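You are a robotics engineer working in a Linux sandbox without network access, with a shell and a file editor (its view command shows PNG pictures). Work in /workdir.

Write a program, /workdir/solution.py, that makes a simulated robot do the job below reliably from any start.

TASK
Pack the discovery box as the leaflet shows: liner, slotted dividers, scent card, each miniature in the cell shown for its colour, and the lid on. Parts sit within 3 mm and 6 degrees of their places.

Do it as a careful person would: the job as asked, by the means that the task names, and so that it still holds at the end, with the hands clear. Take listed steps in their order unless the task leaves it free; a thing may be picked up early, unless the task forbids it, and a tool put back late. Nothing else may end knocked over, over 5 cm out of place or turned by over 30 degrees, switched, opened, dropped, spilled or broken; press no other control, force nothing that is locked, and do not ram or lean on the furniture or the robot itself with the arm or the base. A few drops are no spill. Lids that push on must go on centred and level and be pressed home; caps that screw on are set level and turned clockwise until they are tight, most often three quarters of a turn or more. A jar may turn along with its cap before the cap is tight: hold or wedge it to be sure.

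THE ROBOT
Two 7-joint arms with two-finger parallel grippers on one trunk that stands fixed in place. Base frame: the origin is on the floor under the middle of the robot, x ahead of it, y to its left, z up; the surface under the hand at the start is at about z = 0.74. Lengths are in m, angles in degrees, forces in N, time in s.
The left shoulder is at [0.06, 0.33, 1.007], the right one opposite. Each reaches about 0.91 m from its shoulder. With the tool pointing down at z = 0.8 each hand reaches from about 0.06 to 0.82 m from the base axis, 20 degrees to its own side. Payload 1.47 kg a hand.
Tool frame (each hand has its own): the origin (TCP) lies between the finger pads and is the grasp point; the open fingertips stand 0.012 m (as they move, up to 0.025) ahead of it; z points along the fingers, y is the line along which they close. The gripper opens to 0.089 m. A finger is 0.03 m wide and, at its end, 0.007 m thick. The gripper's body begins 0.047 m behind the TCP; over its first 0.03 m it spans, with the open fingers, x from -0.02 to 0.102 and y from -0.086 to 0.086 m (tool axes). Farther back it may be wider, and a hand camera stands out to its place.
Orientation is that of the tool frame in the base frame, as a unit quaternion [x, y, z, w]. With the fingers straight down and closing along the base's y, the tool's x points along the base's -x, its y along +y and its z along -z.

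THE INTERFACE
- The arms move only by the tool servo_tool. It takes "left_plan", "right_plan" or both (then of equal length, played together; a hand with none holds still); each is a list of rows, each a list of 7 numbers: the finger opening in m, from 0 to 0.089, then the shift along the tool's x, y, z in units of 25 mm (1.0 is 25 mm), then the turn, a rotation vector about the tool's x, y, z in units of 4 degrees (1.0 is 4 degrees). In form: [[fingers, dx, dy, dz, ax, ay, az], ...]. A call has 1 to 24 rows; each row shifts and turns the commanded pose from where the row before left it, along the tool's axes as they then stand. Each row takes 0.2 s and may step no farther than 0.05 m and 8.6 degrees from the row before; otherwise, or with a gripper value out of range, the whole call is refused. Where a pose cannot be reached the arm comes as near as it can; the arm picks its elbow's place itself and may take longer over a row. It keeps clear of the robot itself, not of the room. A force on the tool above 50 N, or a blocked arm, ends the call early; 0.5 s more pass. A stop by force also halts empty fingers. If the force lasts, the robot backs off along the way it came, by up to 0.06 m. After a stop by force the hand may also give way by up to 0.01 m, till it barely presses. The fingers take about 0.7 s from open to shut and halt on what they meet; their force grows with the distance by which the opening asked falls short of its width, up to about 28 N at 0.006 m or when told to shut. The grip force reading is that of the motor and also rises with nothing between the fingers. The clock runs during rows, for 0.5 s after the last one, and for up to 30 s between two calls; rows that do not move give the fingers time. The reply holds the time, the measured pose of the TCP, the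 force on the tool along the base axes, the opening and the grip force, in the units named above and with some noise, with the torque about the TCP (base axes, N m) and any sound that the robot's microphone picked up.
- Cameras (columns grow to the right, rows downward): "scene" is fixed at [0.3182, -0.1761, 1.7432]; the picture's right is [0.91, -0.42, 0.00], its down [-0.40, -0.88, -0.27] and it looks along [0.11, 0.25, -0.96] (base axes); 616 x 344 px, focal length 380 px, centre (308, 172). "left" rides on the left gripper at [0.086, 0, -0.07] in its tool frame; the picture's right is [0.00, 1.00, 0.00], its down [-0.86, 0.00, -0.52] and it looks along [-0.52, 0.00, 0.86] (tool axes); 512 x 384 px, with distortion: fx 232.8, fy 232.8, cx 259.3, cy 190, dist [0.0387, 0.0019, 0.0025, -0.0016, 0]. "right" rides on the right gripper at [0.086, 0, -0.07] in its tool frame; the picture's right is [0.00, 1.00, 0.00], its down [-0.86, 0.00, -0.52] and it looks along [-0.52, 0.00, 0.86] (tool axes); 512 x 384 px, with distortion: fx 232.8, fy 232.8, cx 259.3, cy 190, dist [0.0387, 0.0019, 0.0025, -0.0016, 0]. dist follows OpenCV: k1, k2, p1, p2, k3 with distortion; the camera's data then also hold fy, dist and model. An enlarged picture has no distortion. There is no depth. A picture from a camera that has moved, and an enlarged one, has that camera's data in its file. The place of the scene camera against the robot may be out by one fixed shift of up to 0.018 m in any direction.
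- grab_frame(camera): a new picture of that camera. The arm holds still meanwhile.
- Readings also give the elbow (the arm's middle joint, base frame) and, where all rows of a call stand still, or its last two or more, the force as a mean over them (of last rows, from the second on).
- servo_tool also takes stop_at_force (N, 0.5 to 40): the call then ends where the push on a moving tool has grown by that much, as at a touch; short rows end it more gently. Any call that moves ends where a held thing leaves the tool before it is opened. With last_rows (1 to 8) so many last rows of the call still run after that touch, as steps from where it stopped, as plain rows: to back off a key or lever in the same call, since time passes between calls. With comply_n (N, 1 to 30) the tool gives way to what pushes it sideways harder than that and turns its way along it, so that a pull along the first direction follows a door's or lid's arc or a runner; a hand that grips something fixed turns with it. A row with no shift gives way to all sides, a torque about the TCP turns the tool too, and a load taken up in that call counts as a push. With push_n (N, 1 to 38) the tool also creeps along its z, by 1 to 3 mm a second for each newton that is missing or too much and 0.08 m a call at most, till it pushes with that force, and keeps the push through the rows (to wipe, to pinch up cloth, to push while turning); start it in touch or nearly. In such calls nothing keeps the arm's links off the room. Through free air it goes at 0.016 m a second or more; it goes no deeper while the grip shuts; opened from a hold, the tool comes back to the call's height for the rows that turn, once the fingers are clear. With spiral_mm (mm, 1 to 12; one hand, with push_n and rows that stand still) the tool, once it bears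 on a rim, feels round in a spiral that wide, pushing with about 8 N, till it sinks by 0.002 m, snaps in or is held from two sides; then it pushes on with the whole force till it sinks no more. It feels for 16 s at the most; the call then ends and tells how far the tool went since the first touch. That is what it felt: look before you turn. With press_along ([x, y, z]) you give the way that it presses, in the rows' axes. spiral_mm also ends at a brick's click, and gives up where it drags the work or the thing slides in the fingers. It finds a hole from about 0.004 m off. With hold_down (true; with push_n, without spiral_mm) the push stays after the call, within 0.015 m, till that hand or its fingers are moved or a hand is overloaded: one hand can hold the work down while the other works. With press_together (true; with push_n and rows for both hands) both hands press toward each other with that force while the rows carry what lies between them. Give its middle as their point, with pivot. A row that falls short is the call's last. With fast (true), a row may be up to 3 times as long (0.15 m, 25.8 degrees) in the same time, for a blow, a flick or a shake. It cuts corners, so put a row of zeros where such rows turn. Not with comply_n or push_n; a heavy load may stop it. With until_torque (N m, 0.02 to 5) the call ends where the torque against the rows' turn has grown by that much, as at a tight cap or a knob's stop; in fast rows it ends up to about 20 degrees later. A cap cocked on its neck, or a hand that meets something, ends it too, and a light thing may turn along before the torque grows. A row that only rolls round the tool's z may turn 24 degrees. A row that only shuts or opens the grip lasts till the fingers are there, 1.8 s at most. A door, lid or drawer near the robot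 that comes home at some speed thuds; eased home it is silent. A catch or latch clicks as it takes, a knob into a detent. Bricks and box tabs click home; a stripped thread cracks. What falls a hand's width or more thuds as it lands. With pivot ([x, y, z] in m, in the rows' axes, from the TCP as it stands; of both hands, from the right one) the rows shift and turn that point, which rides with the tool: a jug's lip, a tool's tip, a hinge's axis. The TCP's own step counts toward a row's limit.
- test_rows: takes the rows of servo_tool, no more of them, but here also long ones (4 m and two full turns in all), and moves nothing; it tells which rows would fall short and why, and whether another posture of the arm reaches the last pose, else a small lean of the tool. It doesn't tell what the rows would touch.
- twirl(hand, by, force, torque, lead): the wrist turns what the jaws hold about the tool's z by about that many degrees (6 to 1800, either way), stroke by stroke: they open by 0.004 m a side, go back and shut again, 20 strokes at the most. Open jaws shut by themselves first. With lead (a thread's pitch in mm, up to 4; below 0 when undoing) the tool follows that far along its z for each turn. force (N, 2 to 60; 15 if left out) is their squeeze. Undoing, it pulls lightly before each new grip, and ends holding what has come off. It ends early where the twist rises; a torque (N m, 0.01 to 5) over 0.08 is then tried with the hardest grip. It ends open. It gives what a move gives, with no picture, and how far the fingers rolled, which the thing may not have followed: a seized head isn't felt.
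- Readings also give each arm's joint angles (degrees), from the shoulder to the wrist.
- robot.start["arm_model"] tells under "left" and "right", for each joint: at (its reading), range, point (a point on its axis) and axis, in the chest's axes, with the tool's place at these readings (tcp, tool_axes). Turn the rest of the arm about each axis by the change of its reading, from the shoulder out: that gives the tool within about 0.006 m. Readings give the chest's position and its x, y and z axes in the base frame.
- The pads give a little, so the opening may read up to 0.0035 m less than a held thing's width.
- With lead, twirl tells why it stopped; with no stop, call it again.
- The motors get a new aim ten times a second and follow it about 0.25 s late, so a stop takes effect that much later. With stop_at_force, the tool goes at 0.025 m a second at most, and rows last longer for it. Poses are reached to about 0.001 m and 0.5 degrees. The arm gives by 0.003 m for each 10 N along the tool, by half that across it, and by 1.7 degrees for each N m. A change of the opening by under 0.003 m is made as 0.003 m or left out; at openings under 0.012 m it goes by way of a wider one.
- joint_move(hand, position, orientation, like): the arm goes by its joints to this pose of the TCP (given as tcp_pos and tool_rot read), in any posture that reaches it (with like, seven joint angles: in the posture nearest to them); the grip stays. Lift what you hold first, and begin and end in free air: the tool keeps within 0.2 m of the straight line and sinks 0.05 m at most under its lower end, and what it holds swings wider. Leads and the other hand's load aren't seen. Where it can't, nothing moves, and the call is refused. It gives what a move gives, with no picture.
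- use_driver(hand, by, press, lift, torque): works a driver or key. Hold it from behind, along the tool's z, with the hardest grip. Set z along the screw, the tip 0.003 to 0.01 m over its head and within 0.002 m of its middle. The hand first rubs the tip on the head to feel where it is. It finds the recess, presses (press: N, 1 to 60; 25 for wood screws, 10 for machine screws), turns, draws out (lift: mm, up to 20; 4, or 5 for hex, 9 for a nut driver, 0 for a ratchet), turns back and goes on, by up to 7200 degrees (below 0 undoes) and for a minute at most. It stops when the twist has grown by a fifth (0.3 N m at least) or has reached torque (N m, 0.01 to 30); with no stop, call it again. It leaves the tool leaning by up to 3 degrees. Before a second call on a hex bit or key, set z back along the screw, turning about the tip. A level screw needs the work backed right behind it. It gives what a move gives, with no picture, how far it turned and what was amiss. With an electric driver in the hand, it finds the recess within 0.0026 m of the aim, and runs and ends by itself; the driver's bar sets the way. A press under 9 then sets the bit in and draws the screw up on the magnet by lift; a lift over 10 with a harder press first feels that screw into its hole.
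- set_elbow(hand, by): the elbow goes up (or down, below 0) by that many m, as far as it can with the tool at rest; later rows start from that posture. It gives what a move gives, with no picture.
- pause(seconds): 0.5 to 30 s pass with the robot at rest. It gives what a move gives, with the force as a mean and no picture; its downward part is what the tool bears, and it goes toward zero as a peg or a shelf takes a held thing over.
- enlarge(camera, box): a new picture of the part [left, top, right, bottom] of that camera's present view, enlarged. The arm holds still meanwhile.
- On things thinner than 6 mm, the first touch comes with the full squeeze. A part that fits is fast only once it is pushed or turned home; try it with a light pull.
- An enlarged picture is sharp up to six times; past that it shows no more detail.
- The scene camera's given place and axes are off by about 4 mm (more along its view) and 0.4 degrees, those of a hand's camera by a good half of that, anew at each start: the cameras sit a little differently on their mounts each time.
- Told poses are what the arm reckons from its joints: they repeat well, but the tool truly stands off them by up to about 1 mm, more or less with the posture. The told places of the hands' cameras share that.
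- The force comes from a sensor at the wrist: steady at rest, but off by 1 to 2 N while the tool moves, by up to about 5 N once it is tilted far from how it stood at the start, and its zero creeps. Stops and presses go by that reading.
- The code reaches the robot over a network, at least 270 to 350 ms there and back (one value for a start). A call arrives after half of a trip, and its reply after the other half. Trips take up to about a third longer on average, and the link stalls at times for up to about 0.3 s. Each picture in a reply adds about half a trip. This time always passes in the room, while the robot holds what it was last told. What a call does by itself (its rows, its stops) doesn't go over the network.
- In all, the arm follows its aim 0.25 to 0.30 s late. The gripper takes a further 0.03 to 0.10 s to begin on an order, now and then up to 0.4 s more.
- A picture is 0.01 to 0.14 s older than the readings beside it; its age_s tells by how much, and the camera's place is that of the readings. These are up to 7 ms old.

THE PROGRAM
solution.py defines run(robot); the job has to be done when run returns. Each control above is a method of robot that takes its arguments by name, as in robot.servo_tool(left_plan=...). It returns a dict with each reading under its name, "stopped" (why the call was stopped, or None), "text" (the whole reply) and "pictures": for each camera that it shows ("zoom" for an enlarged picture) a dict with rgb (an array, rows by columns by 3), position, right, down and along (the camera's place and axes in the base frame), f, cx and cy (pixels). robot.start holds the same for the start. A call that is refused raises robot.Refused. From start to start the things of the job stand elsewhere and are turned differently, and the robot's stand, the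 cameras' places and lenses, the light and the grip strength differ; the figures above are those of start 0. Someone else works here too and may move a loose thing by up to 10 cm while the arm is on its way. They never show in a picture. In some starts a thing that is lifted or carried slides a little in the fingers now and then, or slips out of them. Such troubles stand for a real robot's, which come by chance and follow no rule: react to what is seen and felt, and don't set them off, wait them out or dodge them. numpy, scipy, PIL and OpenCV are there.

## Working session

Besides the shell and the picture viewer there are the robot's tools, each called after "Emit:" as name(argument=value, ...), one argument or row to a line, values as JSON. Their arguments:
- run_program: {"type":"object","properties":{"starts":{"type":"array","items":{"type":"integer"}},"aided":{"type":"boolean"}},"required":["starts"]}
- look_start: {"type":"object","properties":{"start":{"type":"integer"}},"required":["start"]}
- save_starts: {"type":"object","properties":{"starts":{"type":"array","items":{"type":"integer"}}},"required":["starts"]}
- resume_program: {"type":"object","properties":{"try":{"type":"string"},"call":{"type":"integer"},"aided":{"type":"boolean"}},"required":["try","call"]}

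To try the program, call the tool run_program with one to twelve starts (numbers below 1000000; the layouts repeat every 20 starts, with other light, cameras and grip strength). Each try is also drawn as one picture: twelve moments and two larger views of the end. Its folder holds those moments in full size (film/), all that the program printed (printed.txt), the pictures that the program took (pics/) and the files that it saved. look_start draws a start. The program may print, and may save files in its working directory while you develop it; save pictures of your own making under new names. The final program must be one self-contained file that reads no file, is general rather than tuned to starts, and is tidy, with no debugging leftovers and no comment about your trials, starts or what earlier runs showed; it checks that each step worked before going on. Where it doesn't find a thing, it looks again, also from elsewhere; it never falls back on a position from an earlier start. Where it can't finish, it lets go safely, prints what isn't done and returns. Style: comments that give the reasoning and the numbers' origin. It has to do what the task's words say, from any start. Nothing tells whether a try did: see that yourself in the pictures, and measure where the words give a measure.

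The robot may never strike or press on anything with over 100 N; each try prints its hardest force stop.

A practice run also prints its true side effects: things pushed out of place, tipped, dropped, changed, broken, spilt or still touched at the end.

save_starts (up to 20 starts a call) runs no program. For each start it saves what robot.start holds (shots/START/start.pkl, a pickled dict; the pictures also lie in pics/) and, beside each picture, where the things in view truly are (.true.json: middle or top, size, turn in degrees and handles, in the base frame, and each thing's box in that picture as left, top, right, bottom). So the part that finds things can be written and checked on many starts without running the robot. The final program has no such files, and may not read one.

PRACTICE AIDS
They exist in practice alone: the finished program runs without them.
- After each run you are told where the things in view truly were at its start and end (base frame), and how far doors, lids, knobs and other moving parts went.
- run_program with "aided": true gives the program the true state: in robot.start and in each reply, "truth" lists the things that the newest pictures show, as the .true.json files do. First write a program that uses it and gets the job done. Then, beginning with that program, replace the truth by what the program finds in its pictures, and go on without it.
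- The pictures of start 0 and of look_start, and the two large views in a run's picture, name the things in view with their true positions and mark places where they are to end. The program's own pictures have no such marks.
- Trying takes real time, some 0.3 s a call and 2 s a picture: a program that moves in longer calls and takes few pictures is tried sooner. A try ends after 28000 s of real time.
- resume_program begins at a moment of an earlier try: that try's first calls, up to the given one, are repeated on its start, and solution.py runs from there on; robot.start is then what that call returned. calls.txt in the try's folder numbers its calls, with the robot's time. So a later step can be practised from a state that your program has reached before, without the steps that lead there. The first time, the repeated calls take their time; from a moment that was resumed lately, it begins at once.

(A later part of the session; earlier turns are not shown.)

```bash
cd /workdir && sed -n 294,547p src/e_job.py
```

```text
                break
        if shape.slotted and slots_show(views, shape, result.pose) < 0:
            result.pose = result.pose @ shape.upside_down
        return result

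    def locate_miniature(self, thing, arms):
        """One view is enough for a miniature that still stands where it stood. Any other is
        sought by its colour, first nearby and then all over the table, in any attitude."""
        if thing.settled:
            arm = self.look_at(thing, arms, 200)
            if arm and self.measure(thing, arm):
                return
            print(f"The {thing.name} is not as it was; looking for it.")
        middle, examined = thing.middle, []
        for attempt in range(3):
            if attempt == 0:
                views, region = self.look_round(middle, 320, 300, 3), (middle[:2] - 190, middle[:2] + 190)
            else:
                views, region = self.overview(40 * attempt - 40), WORKPLACE
            for point in self.blobs(thing, views, region)[:3]:
                if sum(np.linalg.norm(point - old) < 20 for old in examined) < 2:
                    examined.append(point)
                    if self.examine(thing, point):
                        return
        raise Lost(f"the {thing.name} was not found")

    def blobs(self, thing, views, region):
        """Where a miniature may be by its colour, the likeliest places first. Other parts and
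        the leaflet's drawings have such colours too."""
        axes = [np.arange(low, high, 3.0)
                for low, high in zip((*region[0], TABLE), (*region[1], TABLE + 95))]
        points = np.stack(np.meshgrid(*axes, indexing="ij"), -1)
        score = colour_blobs(views, thing.shape.colour, points) if views else 0 * points[..., 0]
        peaks = (score == ndimage.maximum_filter(score, 15)) & (score > 0.03)
        merit = score[peaks] * np.exp(-np.linalg.norm(points[peaks] - thing.middle, axis=1) / 300)
        return [point for point in points[peaks][np.argsort(-merit)]
                if self.table.inset(point) > 0 and self.leaflet.inset(point) < 10
                and all(other.distance(point, other.shape.solids) > 8 for other in self.around(thing))]

    def examine(self, thing, point):
        """Look at a place from three sides and fit the miniature there, if it is there. In a
        cell too little of it shows for a fit, but the cell tells its pose."""
        views, colour = self.look_round(point, 210, 55, 3), thing.shape.colour
        if len(views) < 3:
            return False
        cells = [self.liner.pose @ upright(*cell) for cell in CELLS if self.base is self.liner]
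        found = [T for T in cells if cap_shows(views, colour, T) > 0.7]
        if not found:
            result = fit_fallen(views, thing.shape, point)
            if result.merit < 0.56 or cap_shows(views, colour, result.pose) < 0.5:
                return False
            found = [result.pose]
        thing.pose = found[0]
        thing.settled = tilt_of(thing.pose) < 5 and self.box.inset(thing.middle) < 0
        return True

    def calibrate(self, arm):
        """A hand's camera sits up to 6 mm off its told place. Views of one thing from several
        sides, upright and leaning, only agree once that is allowed for."""
        def ease(thing):  # the box's rounded, glossy rim is the hardest to measure
            return (sum(cost < 1 for cost, _ in self.viewpoints(thing.middle, arm, 250))
                    - 8 * (thing is self.box))
        for thing in sorted((self.liner, self.lid, self.box), key=ease, reverse=True):
            views, used = [self.locate(thing, [arm])], [arm.aim]
            for lean in (0, 0, 55, 55):
                cost, *view = cheapest((60 * cost - min(difference(T, old)[1] for old in used), T)
                                       for cost, T in self.viewpoints(thing.middle, arm, 250, [lean]))
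                if cost < 30:
                    self.go(arm, *view)
                    used += view
                    views.append(self.picture(arm, thing.corners(12)))
            result = fit_mount(views, thing.shape, thing.pose)
            if result:
                arm.mount_error, thing.pose = result
                return
        raise Trouble(f"the {arm.side} camera could not be calibrated")

    def read_leaflet(self):
        """The colours of the nine cells, row by row from the card, out of the drawing "from above"."""
        shape = self.leaflet.shape
        for yaw, lean in ((0, 75), (15, 68), (-15, 68), (0, 55)):
            middle = apply(self.leaflet.pose, shape.drawn(0, 0))
            heading = yaw_of(self.leaflet.pose) - 90 + yaw
            arm = min(self.arms, key=lambda a: self.strain(a, a.looking_at(middle, 300, heading, lean)))
            self.go(arm, arm.looking_at(middle, 300, heading, lean))
            view = arm.picture(middle + corners_of(np.zeros((2, 3)), 45))
            frame = fit([view], shape, self.leaflet.pose, (4, 4, 1, 0.3, 0.3, 1),
                        upright(*middle, yaw_of(self.leaflet.pose)))
            # Each dot is a cap 14 wide; the paper beside the drawing is the reference for white.
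            spots = [[shape.drawn(x + dx, y - Liner.offset + dy) for dx in (-2, 2) for dy in (-2, 2)]
                     for x, y in CELLS]
            paper = [[shape.drawn(x, y) for x in (-75, 75) for y in (-30, 30)]]
            rgb = np.median(view.sample(view.smooth, apply(frame.pose, spots + paper)), 1)
            hsv = cv2.cvtColor((1.2 * rgb[None, :9] / rgb[9]).astype(np.float32), cv2.COLOR_RGB2HSV)
            match = np.array([likeness(hsv[0], colour) for colour in SCENTS]).T
            cells, colours = optimize.linear_sum_assignment(-match)
            if frame.matched > 0.7 and np.sort(match[cells, colours])[1] > 0.5:
                self.leaflet.pose = frame.pose
                return [SCENTS[k] for k in colours]
        raise Trouble("the leaflet could not be read")

    def view_of_load(self, arm):
        """A picture of as much of the load as the fingers leave to be seen."""
        corners = apply(arm.load.local, corners_of(arm.load.shape.extent, 6))
        return arm.picture(apply(arm.pose, [*corners[corners[:, 0] > -30], (0, 0, 10)]))

    def measure_held(self, arm, view, doubtful):
        """Fit the load, which may have slid or turned between the pads. Where it does not stand
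        out from what lies behind it, a second picture with another background settles it."""
        thing, tool, view.solids = arm.load, arm.pose, arm.solids()
        guess, pads = thing.pose, tool @ pose((0, 0, finger_tip(arm.gap) - 6))
        spread = np.array([1.2, 0.6, 1.2, 0.3, 1.2, 2.5 if thing.shape.symmetry == 4 else 0.4])
        best = fit([view], thing.shape, guess, spread, pads)
        if best.matched < 0.88 or doubtful:
            arm.move(min((upright(x, y, 10) @ arm.aim for x in (-85, 85) for y in (-85, 85)),
                         key=lambda T: self.strain(arm, T)))
            second = self.view_of_load(arm)
            second.pose, second.solids = view.pose, view.solids  # the load rides with the camera
            best, wider = (fit([view, second], thing.shape, guess, spread * scale, pads)
                           for scale in (1, (3, 1, 3, 1, 4, 2)))
            best = wider if wider.matched > best.matched + 0.1 else best
        if best.matched < 0.55:
            raise Trouble(f"the {thing.name} does not sit in the fingers as it should")
        thing.local = inverse(tool) @ best.pose

    def measure_base(self, arm):
        """Fit the box or liner from where the hand is. Returns the view, or None if it has gone."""
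        view = self.picture(arm, self.base.corners(6))
        view.solids += [solid for thing in self.things if thing.carrier is self.base
                        for solid in thing.solids()]
        result = fit([view], self.base.shape, self.base.pose, (1.5, 1.5, 0.7, 0.5, 0.5, 0.8))
        if result.matched > 0.6:
            self.base.pose = result.pose
            return view
        return None


class Planner(Lookout):
    """Choosing the arm, the grip and the way round in which a part goes into its seat."""

    def best_seat(self, arm, shape, grip, seat):
        """The easiest of a seat's equal turns for a grip, as (strain, turned seat)."""
        options = []
        for k in range(shape.symmetry):
            turned = seat @ upright(yaw=360 * k / shape.symmetry)
            cost = self.strain(arm, self.base.pose @ turned @ grip)
            if isinstance(shape, Miniature):
                # Next to the card there is room only for fingers that close along it.
                across = abs((turned @ grip)[1, 1])
                cost += np.inf if seat[1, 3] > 30 and across > 0.3 else across * (1 - across) * 4
            options.append((cost, turned))
        return cheapest(options)

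    def direct_plans(self, thing, T, seat):
        """All ways to take a thing from T to a seat in one go, as (cost, arm, grip). A lean adds
        reach, but beyond 20 degrees the fingers would not clear the cells."""
        for arm, lean in itertools.product(self.arms, thing.shape.leans[:3]):
            for grip in thing.shape.grips(lean):
                cost = self.effort(arm, thing, T, grip)
                if cost < np.inf:
                    yield cost + self.best_seat(arm, thing.shape, grip, seat)[0] + (lean / 10) ** 2, arm, grip

    def free_spots(self, thing, count):
        """Places of bare wood with room for a thing and the fingers; those first that both arms
        reach well."""
        room = np.linalg.norm(np.ptp(thing.shape.extent, axis=0)) / 2 + 22
        spots = self.bare[self.table.inset(self.bare) > room]
        for other in self.around(thing):
            spots = spots[other.inset(spots) < -room]
        chosen = []
        for spot in spots[np.argsort(np.linalg.norm(spots - (450, 0, TABLE), axis=1))]:
            if len(chosen) < count and all(np.linalg.norm(spot - other) > 60 for other in chosen):
                chosen.append(spot)
        return chosen

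    def relay_plans(self, thing, grips, attitudes, onward):
        """Ways to set a thing down on a free spot for a new grip, as (cost, arm, grip, place).
        onward(place) is what the rest will cost from there."""
        picks = sorted(((self.effort(arm, thing, thing.pose, grip) + extra, arm, grip)
                        for arm in self.arms for extra, grip in grips), key=lambda pick: pick[0])
        for spot, heading in itertools.product(self.free_spots(thing, 10), range(0, 360, 45)):
            for equals in attitudes:
                places = [upright(*spot, heading) @ attitude for attitude in equals]
                cost, *plan = cheapest((cost + self.effort(arm, thing, place, grip), arm, grip, place)
                                       for cost, arm, grip in picks[:24] if cost < np.inf
                                       for place in places)
                if cost < np.inf:
                    yield cost + onward(places[0]), *plan

    def second_grips(self, shape, grip):
        """The grips by which the other hand can take over a plate that is held by `grip`."""
        return [other for other in shape.top_grips()
                if hands_fit(grip, shape.span(grip) + 8, other, 16)]

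    def meetings(self, giver, taker):
        """Ways for the taker to get the giver's plate, as (cost, giver's pose, taker's pose). The
        hands meet in front of the robot, each pointing away from its own side."""
        shape, held = giver.load.shape, inverse(giver.load.local)
        for grip in self.second_grips(shape, held):
            apart = unit(grip[:3, 2] - held[:3, 2])
            aligned = np.eye(4)
            aligned[:3, :3] = Rotation.align_vectors([giver.mirror * Y], [apart])[0].as_matrix()
            for yaw, pitch in itertools.product(range(-60, 61, 30), range(0, 360, 20)):
                T = (upright(450, 0, TABLE + 210, yaw) @ pose(turn=(0, pitch, 0)) @ aligned
                     @ pose(-shape.extent.mean(0)))
                hands = (giver, T @ held), (taker, T @ grip)
                yield (sum(self.strain(arm, tool) + (1 + tool[2, 2]) ** 2 for arm, tool in hands)
                       + abs(grip[0, 3]) / 20 + abs(yaw) / 100, T @ held, T @ grip)

    def plan(self, thing, seat):
        """Which arm takes a thing by which grip, and the place on the table where it has to be
        set down for a new grip (None if it can go straight to its seat)."""
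        shape = thing.shape
        if thing in self.plates and thing.carrier is None:
            plans = [(self.effort(arm, thing, thing.pose, grip)
                      + (self.best_seat(arm, shape, grip, seat)[0] if shape.suits(grip) else 3), arm, grip, None)
                     for grip in shape.fallen_grips() if shape.suits(grip) or self.second_grips(shape, grip)
                     for arm in self.arms]
        elif isinstance(shape, Miniature) and tilt_of(thing.pose) > 12:
            # It is stood up at once if a grip allows that, else first laid down a better way round.
            def onward(place):
                return 0 if tilt_of(place) < 1 else 4 + min(
                    self.effort(arm, thing, place, grip) for arm in self.arms
                    for grip in shape.fallen_grips() if grip[2, 2] < -0.5)
            plans = list(self.relay_plans(
                thing, [(0, grip) for grip in shape.fallen_grips()],
                [[np.eye(4)], [shape.lying @ upright(yaw=90 * k) for k in range(4)]], onward))
        else:
            plans = [(*plan, None) for plan in self.direct_plans(thing, thing.pose, seat)]
            if cheapest(plans)[0] > 2.5 and not isinstance(shape, Plate):
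                @cache
                def from_spot(x, y):
                    return 2 + cheapest(self.direct_plans(thing, upright(x, y, TABLE), seat))[0]
                plans += self.relay_plans(
                    thing, [(lean / 50, grip) for lean in shape.leans for grip in shape.grips(lean)],
                    [[np.eye(4)]], lambda place: from_spot(*place[:2, 3]))
        cost, *plan = cheapest(plans)
        if cost == np.inf:
            raise Lost(f"the {thing.name} is out of reach")
        return plan

    def likely_arms(self, thing, seat):
        """The arms, the one that will probably take the thing first."""
        plans = list(self.direct_plans(thing, thing.pose, seat))
        return sorted(self.arms, key=lambda arm: min(
            [cost for cost, by, _ in plans if by is arm]
            + [9 + np.linalg.norm(thing.pose[:3, 3] - arm.shoulder)]))


# ---------------------------------------------------------------- the job

# The seats leave 0.5 to 1 of play, about what the arm errs by: where it is blocked, try beside.
# The camera is least sure along the tool's x, so that way comes first.
NUDGES = ((0, 0), (0, 0), (-0.8, 0), (0.8, 0), (0, 0.8), (0, -0.8), (-1.6, 0), (1.6, 0),
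```

```bash
cd /workdir && cat src/a_geom.py src/d_arm.py
```

```text
import contextlib
import itertools
from functools import cache, cached_property

import cv2
import numpy as np
from scipy import ndimage, optimize
from scipy.spatial.transform import Rotation

# All lengths are mm and all angles degrees; metres appear only at the robot's interface.
TABLE = 740.0
WORKPLACE = (150, -650), (1000, 550)  # corners of all that either hand can reach or see well
X, Y, Z = np.eye(3)


class Trouble(Exception):
    """A step did not work; whoever catches it looks again and retries."""


class Dropped(Trouble):
    """What a hand held has left it."""


class Short(Trouble):
    """A hand did not get where it was sent."""


class Lost(Trouble):
    """Trying again will not help."""


# ---------------------------------------------------------------- poses (4 x 4 matrices)

def pose(position=(0, 0, 0), turn=(0, 0, 0)):
    """A pose from a position and a rotation vector."""
    T = np.eye(4)
    T[:3, :3] = Rotation.from_rotvec(np.radians(turn)).as_matrix()
    T[:3, 3] = position
    return T


def upright(x=0.0, y=0.0, z=0.0, yaw=0.0):
    return pose((x, y, z), (0, 0, yaw))


def tool_down(position, yaw, lean=0.0):
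    """Fingers down and the camera on the side that `yaw` points away from. With `lean` the
    fingers swing toward the camera's side, which brings the camera over them."""
    return upright(*position, yaw) @ pose(turn=(0, 180 + lean, 0))


def finger_tip(gap):
    """How far the fingertips stand ahead of the TCP; the fingers swing on links."""
    return np.interp(gap, (0, 20, 50, 89), (24.4, 25.1, 22.5, 12))


def raised(T, height):
    return upright(z=height) @ T


def inverse(T):
    return np.linalg.inv(T)


def apply(T, points):
    return np.asarray(points, float) @ T[:3, :3].T + T[:3, 3]


def turn_of(T):
    return np.degrees(Rotation.from_matrix(T[:3, :3]).as_rotvec())


def difference(A, B):
    """How far apart two poses are, as (mm, degrees)."""
    D = inverse(A) @ B
    return np.linalg.norm(D[:3, 3]), np.linalg.norm(turn_of(D))


def is_near(A, B, distance, angle):
    return np.linalg.norm(A[:3, 3] - B[:3, 3]) < distance and difference(A, B)[1] < angle


def yaw_of(T):
    """Heading of a thing or a tool, read from its y axis, which a lean leaves level."""
    return np.degrees(np.arctan2(-T[0, 1], T[1, 1]))


def tilt_of(T):
    return np.degrees(np.arccos(np.clip(T[2, 2], -1, 1)))


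def wrap(angle):
    return (angle + 180) % 360 - 180


def unit(v):
    return v / np.maximum(np.linalg.norm(v, axis=-1, keepdims=True), 1e-9)


def block(x, y, z):
    """A solid block from its three (low, high) ranges."""
    return np.sort(np.array([x, y, z], float), axis=1).T


def corners_of(solid, margin=0.0):
    return np.array(list(itertools.product(*zip(solid[0] - margin, solid[1] + margin))))


def hidden(points, eye, solids):
    """Which points have one of the (pose, block) solids between them and the eye."""
    out = np.zeros(len(points), bool)
    for T, (low, high) in solids:
        into = inverse(T)
        p = apply(into, points)
        ray = apply(into, eye) - p
        ray[np.abs(ray) < 1e-9] = 1e-9
        a, b = (low - p) / ray, (high - p) / ray
        enter, leave = np.minimum(a, b).max(1), np.maximum(a, b).min(1)
        out |= (leave > np.maximum(enter, 0.002)) & (enter < 1)
    return out


# ---------------------------------------------------------------- the arms

OPEN = 88.8
CARRY = TABLE + 165  # the TCP's height in transit: a held part clears all on the table by 25
REST_JOINTS = [-15, -40, 0, 136, 0, 84, -15]  # elbow up, hand down, all rolls near their middle


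def hand_blocks(gap):
    """The gripper's body, its camera and its fingers in the tool frame, each with the numbers of
    points that stand for it."""
    inner, tip = gap / 2, finger_tip(gap)
    blocks = [(block((-35, 35), (-65, 65), (-160, -45)), (2, 6, 7)),
              (block((60, 112), (-22, 22), (-100, -63)), (3, 3, 2))]
    for s in (-1, 1):
        blocks += [(block((-15, 15), (s * inner, s * (inner + 7.5)), (tip - 30, tip)), (6, 2, 6)),
                   (block((-8, 8), (s * inner, s * (inner + 14)), (tip - 30, tip - 6)), (3, 2, 4))]
    return blocks


@cache
def hand_points(gap):
    return np.array([point for solid, counts in hand_blocks(gap)
                     for point in itertools.product(*map(np.linspace, *solid, counts))])


def hands_fit(A, gap_a, B, gap_b):
    """Whether two hands at these poses stay 8 clear of each other."""
    points = apply(inverse(A) @ B, hand_points(gap_b))
    return all(np.maximum(low - points, points - high).max(1).min() > 8
               for (low, high), _ in hand_blocks(gap_a))


class Arm:
    def __init__(self, robot, side):
        self.robot, self.side, self.reading = robot, side, robot.start
        self.aim = self.pose  # the controller's commanded pose, from which rows count
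        self.opening = OPEN
        self.load, self.load_width = None, 0.0
        self.mishaps = []  # tool poses that it did not get to
        self.lens = View(robot.start["pictures"][side])
        self.wood = self.lens.wood
        self.lens_distortion = robot.start["pictures"][side].get("dist", np.zeros(5))
        self.mount = inverse(self.pose) @ self.lens.told
        self.mount_error = np.eye(4)
        model = robot.start["arm_model"][side]
        joints = 1000 * np.array(model["point"])
        self.shoulder = joints[0] + 1000 * np.array(robot.start["chest position"])
        self.stretch = np.linalg.norm(joints[3] - joints[0]) + np.linalg.norm(joints[4] - joints[3])
        roll_axis, to_tcp = np.array(model["axis"][6]), 1000 * np.array(model["tcp"]) - joints[4]
        self.hand_length = abs(to_tcp @ roll_axis)
        self.wrist_offset = np.linalg.norm(np.cross(to_tcp, roll_axis))
        self.mirror = 1 if side == "left" else -1
        self.rest = tool_down((330, 400 * self.mirror, TABLE + 320), 180)

    # --- readings

    @property
    def pose(self):
        T = pose(1000 * np.array(self.reading[self.side + "_tcp_pos"]))
        T[:3, :3] = Rotation.from_quat(self.reading[self.side + "_tool_rot"]).as_matrix()
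        return T

    @property
    def gap(self):
        return 1000 * self.reading[self.side + "_finger_gap"]

    @property
    def joints(self):
        return self.reading[self.side + "_joint angles"]

    @property
    def force(self):
        return np.array(self.reading[self.side + "_contact_force"])

    def solids(self):
        """Pads, ribs and links of the fingers and the gripper's body, each 1 oversize."""
        inner, tip = self.gap / 2 - 0.5, finger_tip(self.gap) + 1
        blocks = [block((-32, 32), (-70, 70), (-160, -40))]
        for s in (-1, 1):
            blocks += [block((-16, 16), (s * inner, s * (inner + 8.5)), (-20, tip)),
                       block((-9, 9), (s * inner, s * (inner + 15)), (-20, tip - 5)),
                       block((-15, 15), (s * inner, s * (inner + 55)), (-47, tip - 40))]
        return [(self.pose, b) for b in blocks]

    # --- what the arm can reach

    def bearing(self, T):
        return np.degrees(np.arctan2(T[1, 3] - self.shoulder[1], T[0, 3] - self.shoulder[0]))

    def slack(self, T):
        """How far the arm is from fully stretched with the tool at T, or from folding up against
        itself or the trunk; the latter bounds are those that test_rows gives."""
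        wrist = T[:3, 3] - self.hand_length * T[:3, 2] - self.shoulder
        ahead = wrist @ T[:3, 2]
        aside = np.linalg.norm(wrist - ahead * T[:3, 2])
        return min(self.stretch - np.hypot(ahead, aside - self.wrist_offset),
                   np.hypot(*wrist[:2]) - 190 + 0.45 * min(wrist[2], 0), wrist[0] - 110, T[0, 3] - 210)

    def roll(self, T):
        """The last joint's angle at T with the elbow up: zero with the camera facing outward."""
        return self.mirror * wrap(yaw_of(T) - self.bearing(T) - 180)

    # --- moving

    def play(self, poses, opening=None, **options):
        """Run through the poses. Returns why the robot stopped early, or None."""
        self.opening = self.opening if opening is None else min(opening, OPEN)
        for first in range(0, len(poses), 24):
            rows, before = [], self.aim
            for T in poses[first:first + 24]:
                step = inverse(before) @ T
                rows.append([float(v) for v in (self.opening / 1000, *step[:3, 3] / 25,
                                                *turn_of(step) / 4)])
                before = T
            self.reading = self.robot.servo_tool(**{self.side + "_plan": rows}, **options)
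            self.aim = before
            if self.reading["stopped"]:
                self.aim = self.pose
            self.check_load()
            if self.reading["stopped"]:
                return self.reading["stopped"]
        return None

    def check_load(self):
        """A load that is lost between two calls shows only in the fingers having shut."""
        if self.load and (self.gap < max(self.load_width - 8, 0.5)
                          or "left the tool" in (self.reading["stopped"] or "")):
            thing = self.load
            self.let_go(None)
            raise Dropped(f"the {thing.name} slipped out of the fingers")

    def let_go(self, carrier):
        self.load.ride_on(carrier)
        self.load = None

    @property
    def twist(self):
        """The shoulder's and forearm's rolls wind up on servo moves; their limit is 175."""
        if self.joints[5] < 20:  # once the wrist is past straight, it may come back the wrong way
            return 175
        return max(abs(self.joints[0]), abs(self.joints[2]), 1.5 * abs(self.joints[4]))

    def untwist(self):
        """Go to the rest posture by the joints. If there is no way from here, there may be one
        next time."""
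        with contextlib.suppress(self.robot.Refused):
            self.reading = self.robot.joint_move(
                hand=self.side, position=list(self.rest[:3, 3] / 1000), like=REST_JOINTS,
                orientation=list(Rotation.from_matrix(self.rest[:3, :3]).as_quat()))
            self.aim = self.pose
            self.check_load()

    def follow_reading(self, share):
        """Correct the reckoned commanded pose by part of what the arm reports."""
        error = inverse(self.aim) @ self.pose
        self.aim = self.aim @ pose(share * error[:3, 3], share * turn_of(error))

    def settle(self):
        """The arm creeps on by up to 1 after a move has ended; wait for that."""
        self.reading = self.robot.pause(seconds=0.5)
        self.check_load()
        self.follow_reading(0.5)

    def path(self, start, goal, roll, speed):
        """Rows from start to goal that ease in and out, turning the way the last joint allows."""
        swing = wrap(self.bearing(goal) - self.bearing(start))
        turn = min((wrap(yaw_of(goal) - yaw_of(start)) + k for k in (-360, 0, 360)),
                   key=lambda d: abs(roll + self.mirror * (d - swing)) + 0.05 * abs(d))
        turned = upright(yaw=turn) @ start
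        lean = turn_of(inverse(turned) @ goal)
        shift = goal[:3, 3] - start[:3, 3]
        # Easing peaks at 1.5 times the mean step; a row may turn 8.6 degrees.
        count = int(max(np.linalg.norm(shift) / speed, (abs(turn) + np.linalg.norm(lean)) / 5.5)) + 2
        poses = []
        for t in np.arange(1, count + 1) / count:
            t = t * t * (3 - 2 * t)
            T = upright(yaw=t * turn) @ start @ pose(turn=t * lean)
            T[:3, 3] = start[:3, 3] + t * shift
            poses.append(T)
        return poses, roll + self.mirror * (turn - swing)

    def move(self, *goals, opening=None, speed=30.0):
        """Go through free air to each goal in turn."""
        poses, start, roll = [], self.aim, self.joints[6]
        for goal in goals:
            if max(difference(start, goal)) > 0.05 or not poses:
                more, roll = self.path(start, goal, roll, speed)
                poses, start = poses + more, goal
        stopped = self.play(poses, opening)
        off, turned = difference(self.pose, goals[-1])
        if stopped or off > 4 or turned > 2:
            self.aim = self.pose
            raise Short(f"the {self.side} hand did not arrive ({stopped or f'{off:.0f} mm short'})")
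        self.follow_reading(0.5)

    def feel_to(self, goal, force, step):
        """A straight move that ends at a touch. The stop comes 0.25 s late, so rows of `step` mm
        add about 4 N per mm. Returns how far short of the goal the hand ended."""
        start = self.aim
        count = max(1, int(np.ceil(difference(start, goal)[0] / step)))
        whole = inverse(start) @ goal
        poses = [start @ pose(t * whole[:3, 3], t * turn_of(whole))
                 for t in np.arange(1, count + 1) / count]
        stopped = self.play(poses, stop_at_force=force)
        short = (goal[:3, 3] - self.pose[:3, 3]) @ unit(goal[:3, 3] - start[:3, 3])
        return max(short, 0.01) if stopped else 0.0

    def grip(self, opening):
        self.play([self.aim], opening)

    # --- the hand's camera

    def looking_at(self, point, distance, yaw, lean):
        """The tool pose that has `point` a little above the middle of the picture, clear of the
        fingers: the camera looks 31 degrees off their direction, the point lies 27 off."""
        T = tool_down((0, 0, 0), yaw, lean)
        ray = np.array([-np.sin(np.radians(27)), 0, np.cos(np.radians(27))])
        T[:3, 3] = point - apply(T, self.mount[:3, 3] + distance * ray)
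        return T

    def picture(self, points=None):
        """A new picture, enlarged as far as it goes while it still holds the points."""
        height, width = self.lens.rgb.shape[:2]
        if points is not None:
            seen = apply(inverse(self.pose @ self.mount @ self.mount_error), points)
            flat = seen[:, :2] / np.maximum(seen[:, 2:], 1)
            radial = 1 + self.lens_distortion[0] * np.minimum(np.sum(flat ** 2, 1, keepdims=True), 2)
            pixels = np.clip(flat * radial * self.lens.focal + self.lens.centre, 0, (width, height))
            low, high = pixels.min(0), pixels.max(0)
            half = np.array([width, height]) / 2 * max(*(high - low) / (width, height), 1 / 6)
            middle = np.clip((low + high) / 2, half, (width, height) - half)
            if half[0] < 0.43 * width:
                box = [int(round(v)) for v in (*(middle - half), *(middle + half))]
                reply = self.robot.enlarge(camera=self.side, box=box)
                return View(reply["pictures"]["zoom"], self.mount_error, self.solids(), self.wood)
        picture = self.robot.grab_frame(camera=self.side)["pictures"][self.side]
        wood = wood_in(picture["rgb"])
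        self.wood = self.wood if wood is None else wood
        return View(picture, self.mount_error, self.solids(), self.wood)
```

```bash
cd /workdir && cat src/b_shapes.py
```

```text
# ---------------------------------------------------------------- the parts of the kit
# Their sizes were measured by fitting these outlines to close-ups from several sides.

def edge(start, end, inward, channel, sign=1, radius=0.0, step=2.5):
    """Sample points along an edge. `inward` points to the part's side of it, where the picture's
    `channel` is higher (sign 1), lower (-1) or just different (0). With a radius, the line is the
    axis of a rounding, whose outline depends on the view."""
    start, end = np.array(start, float), np.array(end, float)
    count = max(1, round(np.linalg.norm(end - start) / step))
    along = unit(end - start)
    return [(*(start + (end - start) * (i + 0.5) / count), *along, *inward,
             CHANNELS.index(channel), sign, radius) for i in range(count)]


def placed(T, outline, eye):
    """The edges of outline(eye) for something that stands at T."""
    R = T[:3, :3]
    return [(*apply(T, e[:3]), *R @ e[3:6], *R @ e[6:9], *e[9:])
            for e in outline(apply(inverse(T), eye))]


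def four_sides(eye, one_side):
    """The edges of one_side(k, eye), which describes side k as if it faced +y, on all sides."""
    return [e for k in range(4)
            for e in placed(upright(yaw=90 * k), lambda local: one_side(k, local), eye)]


def walls(outer, inner, height):
    """Four walls from the outer and inner (x low, x high, y low, y high)."""
    return [block((outer[0], inner[0]), outer[2:], (0, height)),
            block((inner[1], outer[1]), outer[2:], (0, height)),
            block(outer[:2], (outer[2], inner[2]), (0, height)),
            block(outer[:2], (inner[3], outer[3]), (0, height))]


def square_ring(inner, outer):
    return lambda x, y: (np.maximum(abs(x), abs(y)) >= inner) & (np.maximum(abs(x), abs(y)) < outer)


def round_ring(inner, outer):
    return lambda x, y: (np.hypot(x, y) >= inner) & (np.hypot(x, y) < outer)


def strips(x_from, x_to, y_middles, half_width):
    """Strips along x, on both sides of the y axis."""
    return lambda x, y: ((abs(x) >= x_from) & (abs(x) < x_to)
                         & np.any([abs(y - middle) < half_width for middle in y_middles], 0))


class Shape:
    """A kind of part, with its origin under its middle.

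    extent        the block that holds it
    solids        blocks that hide what lies behind them
    outline(eye)  the edges that show from `eye`, for measuring its pose
    pattern       (weight, colours, height, region) terms by which it is spotted on the table
    grips(lean)   tool poses that hold it; the fingers then read `width`"""

    turns = range(0, 90, 4)  # headings at which the pattern is tried
    guesses = (0, 90)  # further turns that only the outline can tell apart
    symmetry = 2  # in how many headings it looks and fits the same
    spread = (2, 2, 1.2, 1, 1, 2)  # of a spotted pose; it may stand on the edge of the 2 mm mat
    leans = (0,)
    mouth = 40.0  # how far above home its foot meets the seat: the liner's height
    peek = (0, 0, 0)  # where it hovers, in the tool's axes, while it and its seat are measured
    wide = False  # so wide that it hides its seat when it is right over it
    slotted = 0
    push = 3.0  # N with which it is set home
    colours = ()  # those that could be taken for another part's
    least_upright = 0.5  # cosine of the tilt up to which it is sought after a fall

    @cached_property
    def marks(self):
        """The pattern as (weight, colour, points), to try it in any attitude."""
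        x, y = np.random.default_rng(0).uniform(-80, 80, (2, 3000))
        return [(weight, colour, np.c_[x, y, np.full(len(x), height)][region(x, y)][:40])
                for weight, colour, height, region in self.pattern]

    @property
    def bulk(self):
        """The blocks that a hand must keep out of."""
        return self.solids

    def span(self, grip):
        """What the fingers read when they hold it by this grip."""
        return self.width

    def beyond(self, grip):
        """How much deeper than the grip the fingers may feel their way."""
        return 0

    def stop_short(self, grip):
        """How far above home it is let go, to be pressed home afterwards."""
        return 0

    def pinch(self, tips, yaw, lean=0.0):
        """The tool pose that has the middle of the fingertips at `tips`."""
        return tool_down(tips, yaw, lean) @ pose((0, 0, -finger_tip(self.width)))


class Box(Shape):
    half, height, wall, floor = (58.5, 61.4), 30.0, 3.0, 3.5
    extent = block((-58.5, 58.5), (-61.4, 61.4), (0, 30))
    solids = walls((-57.5, 57.5, -60.4, 60.4), (-55.8, 55.8, -58.7, 58.7), 29)
    pattern = [(0.6, "maroon", 18, square_ring(45, 58)), (0.4, "maroon", 18, square_ring(0, 30)),
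               (-0.7, "maroon", 18, square_ring(66, 76)), (-1, "gold", 40, square_ring(0, 20))]

    def outline(self, eye):
        def side(k, eye):
            out, r = self.half[1 - k % 2], 1.0
            top, inner = self.height - r, out - self.wall
            if eye[1] > out:
                return edge((-52, out - r, r), (52, out - r, r), Z, "maroon", radius=r)
            return (edge((-54, out - r, top), (54, out - r, top), -Y - Z, "maroon", radius=r)
                    + edge((-50, inner, self.floor), (50, inner, self.floor), Y, "any", 0, step=5))
        return four_sides(eye, side)


class Liner(Shape):
    """Origin under the middle of the nine cells; the card's pocket is on the +y side."""
    height, inner, groove_end, pitch, width = 40.0, 48.5, 51.5, 33.0, 6.0
    pocket = (54.2, 57.5)
    offset = 2.9  # from the cells' middle to the middle of the outer walls
    extent = block((-54.5, 54.5), (-54.5, 60.3), (0, 40))
    solids = walls((-54.2, 54.2, -54.2, 60), (-48.8, 48.8, -48.8, 48.8), 39.7)
    pattern = [(1.2, "white", 41, square_ring(50, 55)), (-0.7, "white", 41, square_ring(0, 35)),
               (-0.5, "white", 41, square_ring(62, 70))]
    guesses, symmetry, colours = (0, 90, 180, 270), 1, ["white"]
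    mouth, peek, wide = Box.height - Box.floor, (-40, 0, 0), True

    def outline(self, eye):
        top, inner = self.height, self.inner

        def side(k, eye):
            edges = []
            for a, b in ((-46, -20), (-13, 13), (20, 46)):
                edges += edge((a, inner, top), (b, inner, top), Y, "light")
            for x in (-self.pitch / 2, self.pitch / 2):
                edges += edge((x - 1, self.groove_end, top), (x + 1, self.groove_end, top), Y, "light")
                if eye[1] < 0 and abs(eye[0] - x) < -0.6 * eye[1]:
                    for s in (-1, 1):
                        edges += edge((x + 1.4 * s, inner, 5), (x + 1.4 * s, inner, 34), s * X,
                                      "light", step=5)
            if k == 0:
                for y, inward in zip(self.pocket, (-Y, Y)):
                    edges += edge((-46, y, top), (46, y, top), inward, "light")
            return edges
        return four_sides(eye, side)

    def grips(self, lean):
        """By the middle of a plain wall, as deep as it goes: the liner stands 13 out of the box."""
        return [upright(yaw=wall) @ self.pinch((0, -self.groove_end, self.height - 12.5), yaw)
                for wall in (-90, 0, 90) for yaw in (0, 180)]


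CELLS = [(x * Liner.pitch, y * Liner.pitch) for y in (1, 0, -1) for x in (-1, 0, 1)]


class Plate(Shape):
    """A divider or the card, standing on edge along x. A divider is `slotted` from above (1) or
    from below (-1). The fingers reach `depth` down it; their pads begin 5 from the tips."""
    guesses, least_upright = (0,), 0.0

    def __init__(self, length, width, height, depth, colour, channel, slotted=0, peek=(0, 0, 0)):
        self.length, self.width, self.height, self.depth = length, width, height, depth
        self.colour, self.channel, self.slotted, self.peek = colour, channel, slotted, peek
        self.extent = block((-length / 2, length / 2), (-width / 2, width / 2), (0, height))
        self.solids = [self.extent + [[0.3], [-0.3]]]
        self.colours = ["charcoal" if colour == "black" else colour]
        self.upside_down = pose((0, 0, height), (180, 0, 0))

    @cached_property
    def marks(self):
        """Its colour all over its face, and another one 4 beyond its edges."""
        def grid(margin):
            x, z = np.meshgrid(np.linspace(-1, 1, 13) * (self.length / 2 + margin),
                               np.linspace(-margin, self.height + margin, 5))
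            return np.dstack([x, 0 * x, z])
        rim = np.vstack([grid(4)[[0, -1]].reshape(-1, 3), grid(4)[:, [0, -1]].reshape(-1, 3)])
        return [(1, *self.colours, grid(-2.5).reshape(-1, 3)), (-0.7, *self.colours, rim)]

    def outline(self, eye):
        low, high = self.extent
        middle = (low + high) / 2
        edges = []
        for axis in range(3):
            i, j = [k for k in range(3) if k != axis]
            for si, sj in itertools.product((0, 1), repeat=2):
                start = middle.copy()
                start[i], start[j] = self.extent[si, i], self.extent[sj, j]
                outward, end = np.sign(start - middle), start.copy()
                facing = ((eye - start) * outward > 0).sum()
                if axis != 1 and facing == 1:
                    start[axis], end[axis] = low[axis] + 1.5, high[axis] - 1.5
                    edges += edge(start, end, -outward, self.channel, step=1.5)
                elif axis == 1 and facing and abs(eye[1]) < 15:
                    # Seen edge-on, only these short edges tell where it ends, so they count often.
                    start[1], end[1] = -0.1, 0.1
                    look = (self.channel, 1) if facing == 1 else ("any", 0)
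                    edges += 12 * edge(start, end, -outward, *look)
        return [e for e in edges if abs(abs(e[0]) - Liner.pitch / 2) > 3.5]

    def grips(self, lean):
        return [self.pinch((0, 0, self.height - self.depth), yaw) for yaw in (0, 180)]

    def top_grips(self):
        """Shallower ones along its upper edge, for where there is less room."""
        return [self.pinch((x, 0, self.height - 12), yaw) for x in (0, -20, 20) for yaw in (0, 180)]

    def fallen_grips(self):
        """By its faces from all round; a divider, which is stiff, also across its long edges near
        one end, with the camera on that side so that it sees the rest."""
        grips = self.grips(0) + self.top_grips()
        end, top = self.length / 2 - 10, self.height - 9
        places = [(end, top, 45), (end, top, 70), (end, self.height / 2, 90), (end, 9, 110),
                  (end, 9, 135), (end, 9, 160), (20, 10, 180), (0, 10, 180)]
        for (x, z, lean), side, turn in itertools.product(places, (0, 180), (0, 180)):
            grips.append(upright(yaw=side) @ self.pinch((x, 0, z), 0, lean) @ upright(yaw=turn))
        for x, side, face, tilt, lean in itertools.product(
                (38, 22) if self.slotted else (), (0, 180), (-90, 90), (-20, 0, 20), (-25, 0, 25)):
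            over = pose((x, 0, self.height / 2), (face + tilt, 0, 0))
            grips.append(upright(yaw=side) @ over @ tool_down((0, 0, 2), 180, lean)
                         @ pose((0, 0, -finger_tip(self.height))))
        return grips

    def span(self, grip):
        return self.width if abs(grip[1, 1]) > 0.7 else self.height

    def beyond(self, grip):
        """Across its edges, the fingers feel on down to what it lies on."""
        return 0 if self.span(grip) == self.width else 4 + self.height / 2 * abs(grip[1, 1])

    def suits(self, grip):
        """Whether it can be set into its seat by this grip."""
        return grip[2, 2] < -0.95 and abs(grip[0, 3]) < 28

    def stop_short(self, grip):
        """The fingers do not fit between the black dividers, so they let a yellow one go as far
        above home as they reach down it."""
        tips = apply(grip, [(x, 0, finger_tip(self.width)) for x in (-15, 15)])
        return self.height - tips[:, 2].min() if self.slotted < 0 else 0


# A divider stands 26 out of the rack, and the card 18 out of its pocket.
BLACK_DIVIDER = Plate(102, 2, 36, 21, "black", "black", slotted=1)
YELLOW_DIVIDER = Plate(102, 2, 36, 17, "gold", "yellow", slotted=-1)
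# It would not show against the white wall that it goes into, so it is measured beside it.
CARD = Plate(85, 1, 58, 17, "white", "light", peek=(0, 20, 0))


class Rack(Shape):
    """A wooden block on a wooden table: it is known by the plates that still stand in it."""
    extent = block((-63, 63), (-78, 78), (0, 22))
    slots = (-60, -30, 0, 30, 60)
    turns, guesses, symmetry = range(0, 360, 4), (0,), 1

    def __init__(self, stock):
        self.stock = stock

    @property
    def plates(self):
        return [(thing.shape, thing.local) for thing in self.stock
                if getattr(thing.carrier, "shape", None) is self]

    @property
    def solids(self):
        return [self.extent] + [plate.extent + T[:3, 3] + [[0.3], [-0.3]] for plate, T in self.plates]

    @property
    def bulk(self):
        return [self.extent]

    @property
    def pattern(self):
        filled = {T[1, 3]: plate.colour for plate, T in self.plates}
        terms = []
        for y in self.slots:
            colour, height = (filled[y], 35) if y in filled else ("black", 22)
            terms += [(0.4, colour, height, strips(0, 48, [y], 2)),
                      (-0.3, colour, height, strips(58, 66, [y], 4)),
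                      (-0.15, colour, height, strips(0, 48, [y - 15, y + 15], 2))]
        return terms

    def outline(self, eye):
        return [e for plate, T in self.plates for e in placed(T, plate.outline, eye)]


class Miniature(Shape):
    """A clear glass block with a coloured core, a label on each side and a round cap."""
    half, middle, height, width, cap_top = 14.5, 18.0, 56.0, 15.2, 7.1
    extent = block((-14.5, 14.5), (-14.5, 14.5), (0, 56))
    solids = [block((-9, 9), (-9, 9), (3, 30)), block((-4.9, 4.9), (-4.9, 4.9), (33, 55.5))]
    bulk = [block((-14.5, 14.5), (-14.5, 14.5), (0, 36)), block((-7.6, 7.6), (-7.6, 7.6), (36, 56))]
    # (0 for its colour or 1 for white, normal, corners) of the cap, the core's ends and sides,
    # and the labels
    faces = [(0, None, np.array([(7.5 * np.cos(a), 7.5 * np.sin(a), z)
                                 for a in np.arange(8) * np.pi / 4 for z in (38, 56)]))]
    faces += [(0, s * Z, corners_of(block((-11, 11), (-11, 11), (z, z)))) for s, z in ((1, 34), (-1, 4))]
    faces += [(layer, apply(upright(yaw=yaw), Y), apply(upright(yaw=yaw), corners_of(side)))
              for yaw in range(0, 360, 90)
              for layer, side in ((0, block((-11, 11), (12, 12), (4, 33))),
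                                  (1, block((-10, 10), (14.7, 14.7), (12.5, 23.5))))]
    lying = pose((-middle, 0, half), (0, 90, 0))  # from the spot under its middle, cap toward +x
    turns, guesses, symmetry = (0,), range(0, 90, 15), 4
    spread = (1.5, 1.5, 1, 2, 2, 5)
    leans = (0, 10, 20, 33, 48)

    def __init__(self, colour):
        self.colour = colour
        self.colours = [colour, "gold"] if colour in ("yellow", "orange") else [colour]
        self.pattern = [(0.5, colour, 54, round_ring(0, 6)), (0.5, colour, 32, round_ring(0, 11)),
                        (-2, colour, 32, round_ring(26, 36))]

    def outline(self, eye):
        def side(k, eye):
            edges = []
            if 36 - eye[2] < eye[1] < 25:  # the rounded top edges of the core and the glass
                edges += edge((-7, 9, 31.3), (7, 9, 31.3), -Y - Z, "any", 0, radius=3, step=1)
            if abs(eye[1]) < 25 and eye[2] > 36:
                edges += edge((-9, 13, 34.3), (9, 13, 34.3), -Y - Z, "any", 0, radius=1.5, step=2)
            facing = unit(eye - (0, self.half, self.middle))[1]
            if facing > 0.15:  # the label, which fades when it is seen at a flat angle
                step = max(0.65 / facing, 1)
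                for s in (-1, 1):
                    z = self.middle + 5.5 * s
                    edges += edge((-9, 14.7, z), (9, 14.7, z), -s * Z, "light", step=step)
                    edges += edge((10 * s, 14.7, 13), (10 * s, 14.7, 23), -s * X, "light", step=0.7 * step)
            return edges
        edges = four_sides(eye, side)
        for angle in np.radians(np.arange(0, 360, 6)):
            out = np.array([np.cos(angle), np.sin(angle), 0])
            if (out @ eye < 0.3 * np.hypot(*eye[:2])) == (eye[2] > self.height) or np.hypot(*eye[:2]) < 25:
                point, along = self.cap_top * out + self.height * Z, np.cross(Z, out)
                edges += edge(point - 0.1 * along, point + 0.1 * along, Z - out, "any", 0)
        if np.hypot(*eye[:2]) > abs(eye[2] - self.height):  # from the side, the cap's flanks show
            for s in (-1, 1):
                edges += edge(41 * Z, 54 * Z, s * np.cross(Z, eye), "any", 0, self.width / 2, step=1)
        return edges

    def grips(self, lean):
        """By the cap, 14 deep. Leaning fingers move up and along, so that the lower corner of
        their 30 wide tips still clears the liner's top at 40."""
        slope = np.sin(np.radians(lean))
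        return [self.pinch((0, 0, 42 + 6 * slope ** 0.5), yaw, lean) @ pose((12 * slope, 0, 0))
                for yaw in range(0, 360, 15)]

    def fallen_grips(self):
        """Across the glass from all round, across the cap, or from end to end. When it lies, the
        lower corner of the fingertips stays 5 or more over what it lies on."""
        grips = []
        for yaw, lean in itertools.product(range(0, 360, 90), (0, 30, 55, 90, 125, -35, -65, -90, -145)):
            past_axis = np.sign(lean) * max(7.5 - 15 * abs(np.cos(np.radians(lean))), -3)
            grips.append(upright(yaw=yaw) @ self.pinch((-past_axis, 0, self.middle - 1), 0, lean))
        for yaw, lean in itertools.product(range(0, 360, 45), (-90, 90)):
            grips.append(self.pinch((0, 0, self.height - 3), yaw, lean) @ pose((0, 0, 6)))
            grips.append(self.pinch((0, 0, self.height / 2), yaw, lean) @ upright(0, 0, 5, 90))
        return grips

    def span(self, grip):
        if abs(grip[2, 1]) > 0.5:
            return self.height
        return self.width if apply(grip, (0, 0, finger_tip(20)))[2] > 36 else 2 * self.half


class Lid(Shape):
    """Too wide for the fingers, so it is held by its bow, which lies along x."""
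    half, height, ribbon, width, colours = Box.half, 40.0, 8.2, 20.0, ["gold", "maroon"]
    mouth, peek, wide, push = Liner.height + Box.floor - Box.height, (-50, 0, 0), True, 10.0
    extent = block((-58.5, 58.5), (-61.4, 61.4), (0, 59))
    solids = [block((-58, 58), (-61, 61), (0.5, 39.5)), block((-37, 37), (-10.5, 10.5), (40, 59))]

    @property
    def pattern(self):
        def ribbons(x, y):
            return square_ring(0, 57)(x, y) & (np.minimum(abs(x), abs(y)) < 7)

        def quarters(x, y):
            return square_ring(0, 57)(x, y) & (np.minimum(abs(x), abs(y)) > 11)
        return [(0.7, "gold", 40, ribbons), (0.3, "maroon", 40, quarters), (-0.7, "gold", 40, quarters)]

    def outline(self, eye):
        def side(k, eye):
            out, top, edges = self.half[1 - k % 2], self.height, []
            for s in (-1, 1):
                ends = (s * 11, out, top), (s * 56, out, top)
                edges += edge(*ends, -Y, "maroon") if eye[1] < out else edge(*ends, -Y, "any", 0)
                edges += edge((s * self.ribbon, 12, top), (s * self.ribbon, out - 2, top), s * X,
                              "maroon")
                if eye[1] > out + 10:
                    edges += edge((s * 11, out, 0), (s * 56, out, 0), Z, "any", 0, step=5)
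            return edges
        return four_sides(eye, side)

    def grips(self, lean):
        return [self.pinch((0, 0, self.height + 2.5), yaw) for yaw in (0, 180)]


class Leaflet(Shape):
    """A board of 420 x 300 that leans back by 30 degrees; the origin is under its lower edge."""
    extent = block((-210, 210), (0, 400), (0, 264))
    solids, bulk = [], [block((-210, 210), (0, 400), (0, 4))]  # only its foot
    board = pose((0, 0, 4), (-30, 0, 0))
    plan = pose((101.6, 0, 45.2))  # the drawing "from above", on the board
    scale = 0.556  # of that drawing
    pattern = [(0.6, "white", 4, strips(0, 205, [10], 10)), (0.2, "wood", 4, strips(0, 205, [-13], 9)),
               (0.2, "wood", 4, strips(218, 238, [5], 15)), (-0.3, "white", 4, strips(0, 205, [-13], 9)),
               (-0.3, "white", 4, strips(218, 238, [0], 10))]
    turns = range(-120, -59, 2)  # it faces the robot

    def drawn(self, x, y):
        """Where the drawing shows the point x, y of the box; it has the card at the top."""
        return apply(self.board @ self.plan, (self.scale * x, 0, self.scale * y))

    def outline(self, eye):
        corners = [self.drawn(sx * Box.half[0], sy * Box.half[1])
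                   for sx, sy in ((-1, -1), (1, -1), (1, 1), (-1, 1))]
        return [e for a, b in zip(corners, corners[1:] + corners[:1])
                for e in edge(a, b, self.drawn(0, 0) - (a + b) / 2, "light", -1)]


class Thing:
    """A part whose pose is kept relative to what carries it: the table (None), another part or
    an arm."""

    def __init__(self, name, shape, T=None, carrier=None):
        self.name, self.shape, self.local, self.carrier = name, shape, T, carrier
        self.settled = True  # it stands on the table as far as is known

    @property
    def known(self):
        return self.local is not None and getattr(self.carrier, "known", True)

    @property
    def pose(self):
        return self.local if self.carrier is None else self.carrier.pose @ self.local

    @pose.setter
    def pose(self, T):
        self.local = T if self.carrier is None else inverse(self.carrier.pose) @ T

    def ride_on(self, carrier):
        T = self.pose
        self.carrier = carrier
        self.pose = T

    def solids(self):
        return [(self.pose, solid) for solid in self.shape.solids]

    def distance(self, points, blocks=None):
        """How near the nearest of the points comes to its bulk or other blocks; negative inside."""
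        local = apply(inverse(self.pose), points)
        return min(np.maximum(low - local, local - high).max(-1).min()
                   for low, high in blocks or self.shape.bulk)

    @property
    def middle(self):
        return apply(self.pose, self.shape.extent.mean(0))

    def corners(self, margin=0.0):
        return apply(self.pose, corners_of(self.shape.extent, margin))

    def inset(self, points):
        """How far inside its footprint the points are; negative outside."""
        flat = apply(inverse(self.pose), points)[..., :2]
        low, high = self.shape.extent[:, :2]
        return np.minimum(flat - low, high - flat).min(-1)
```

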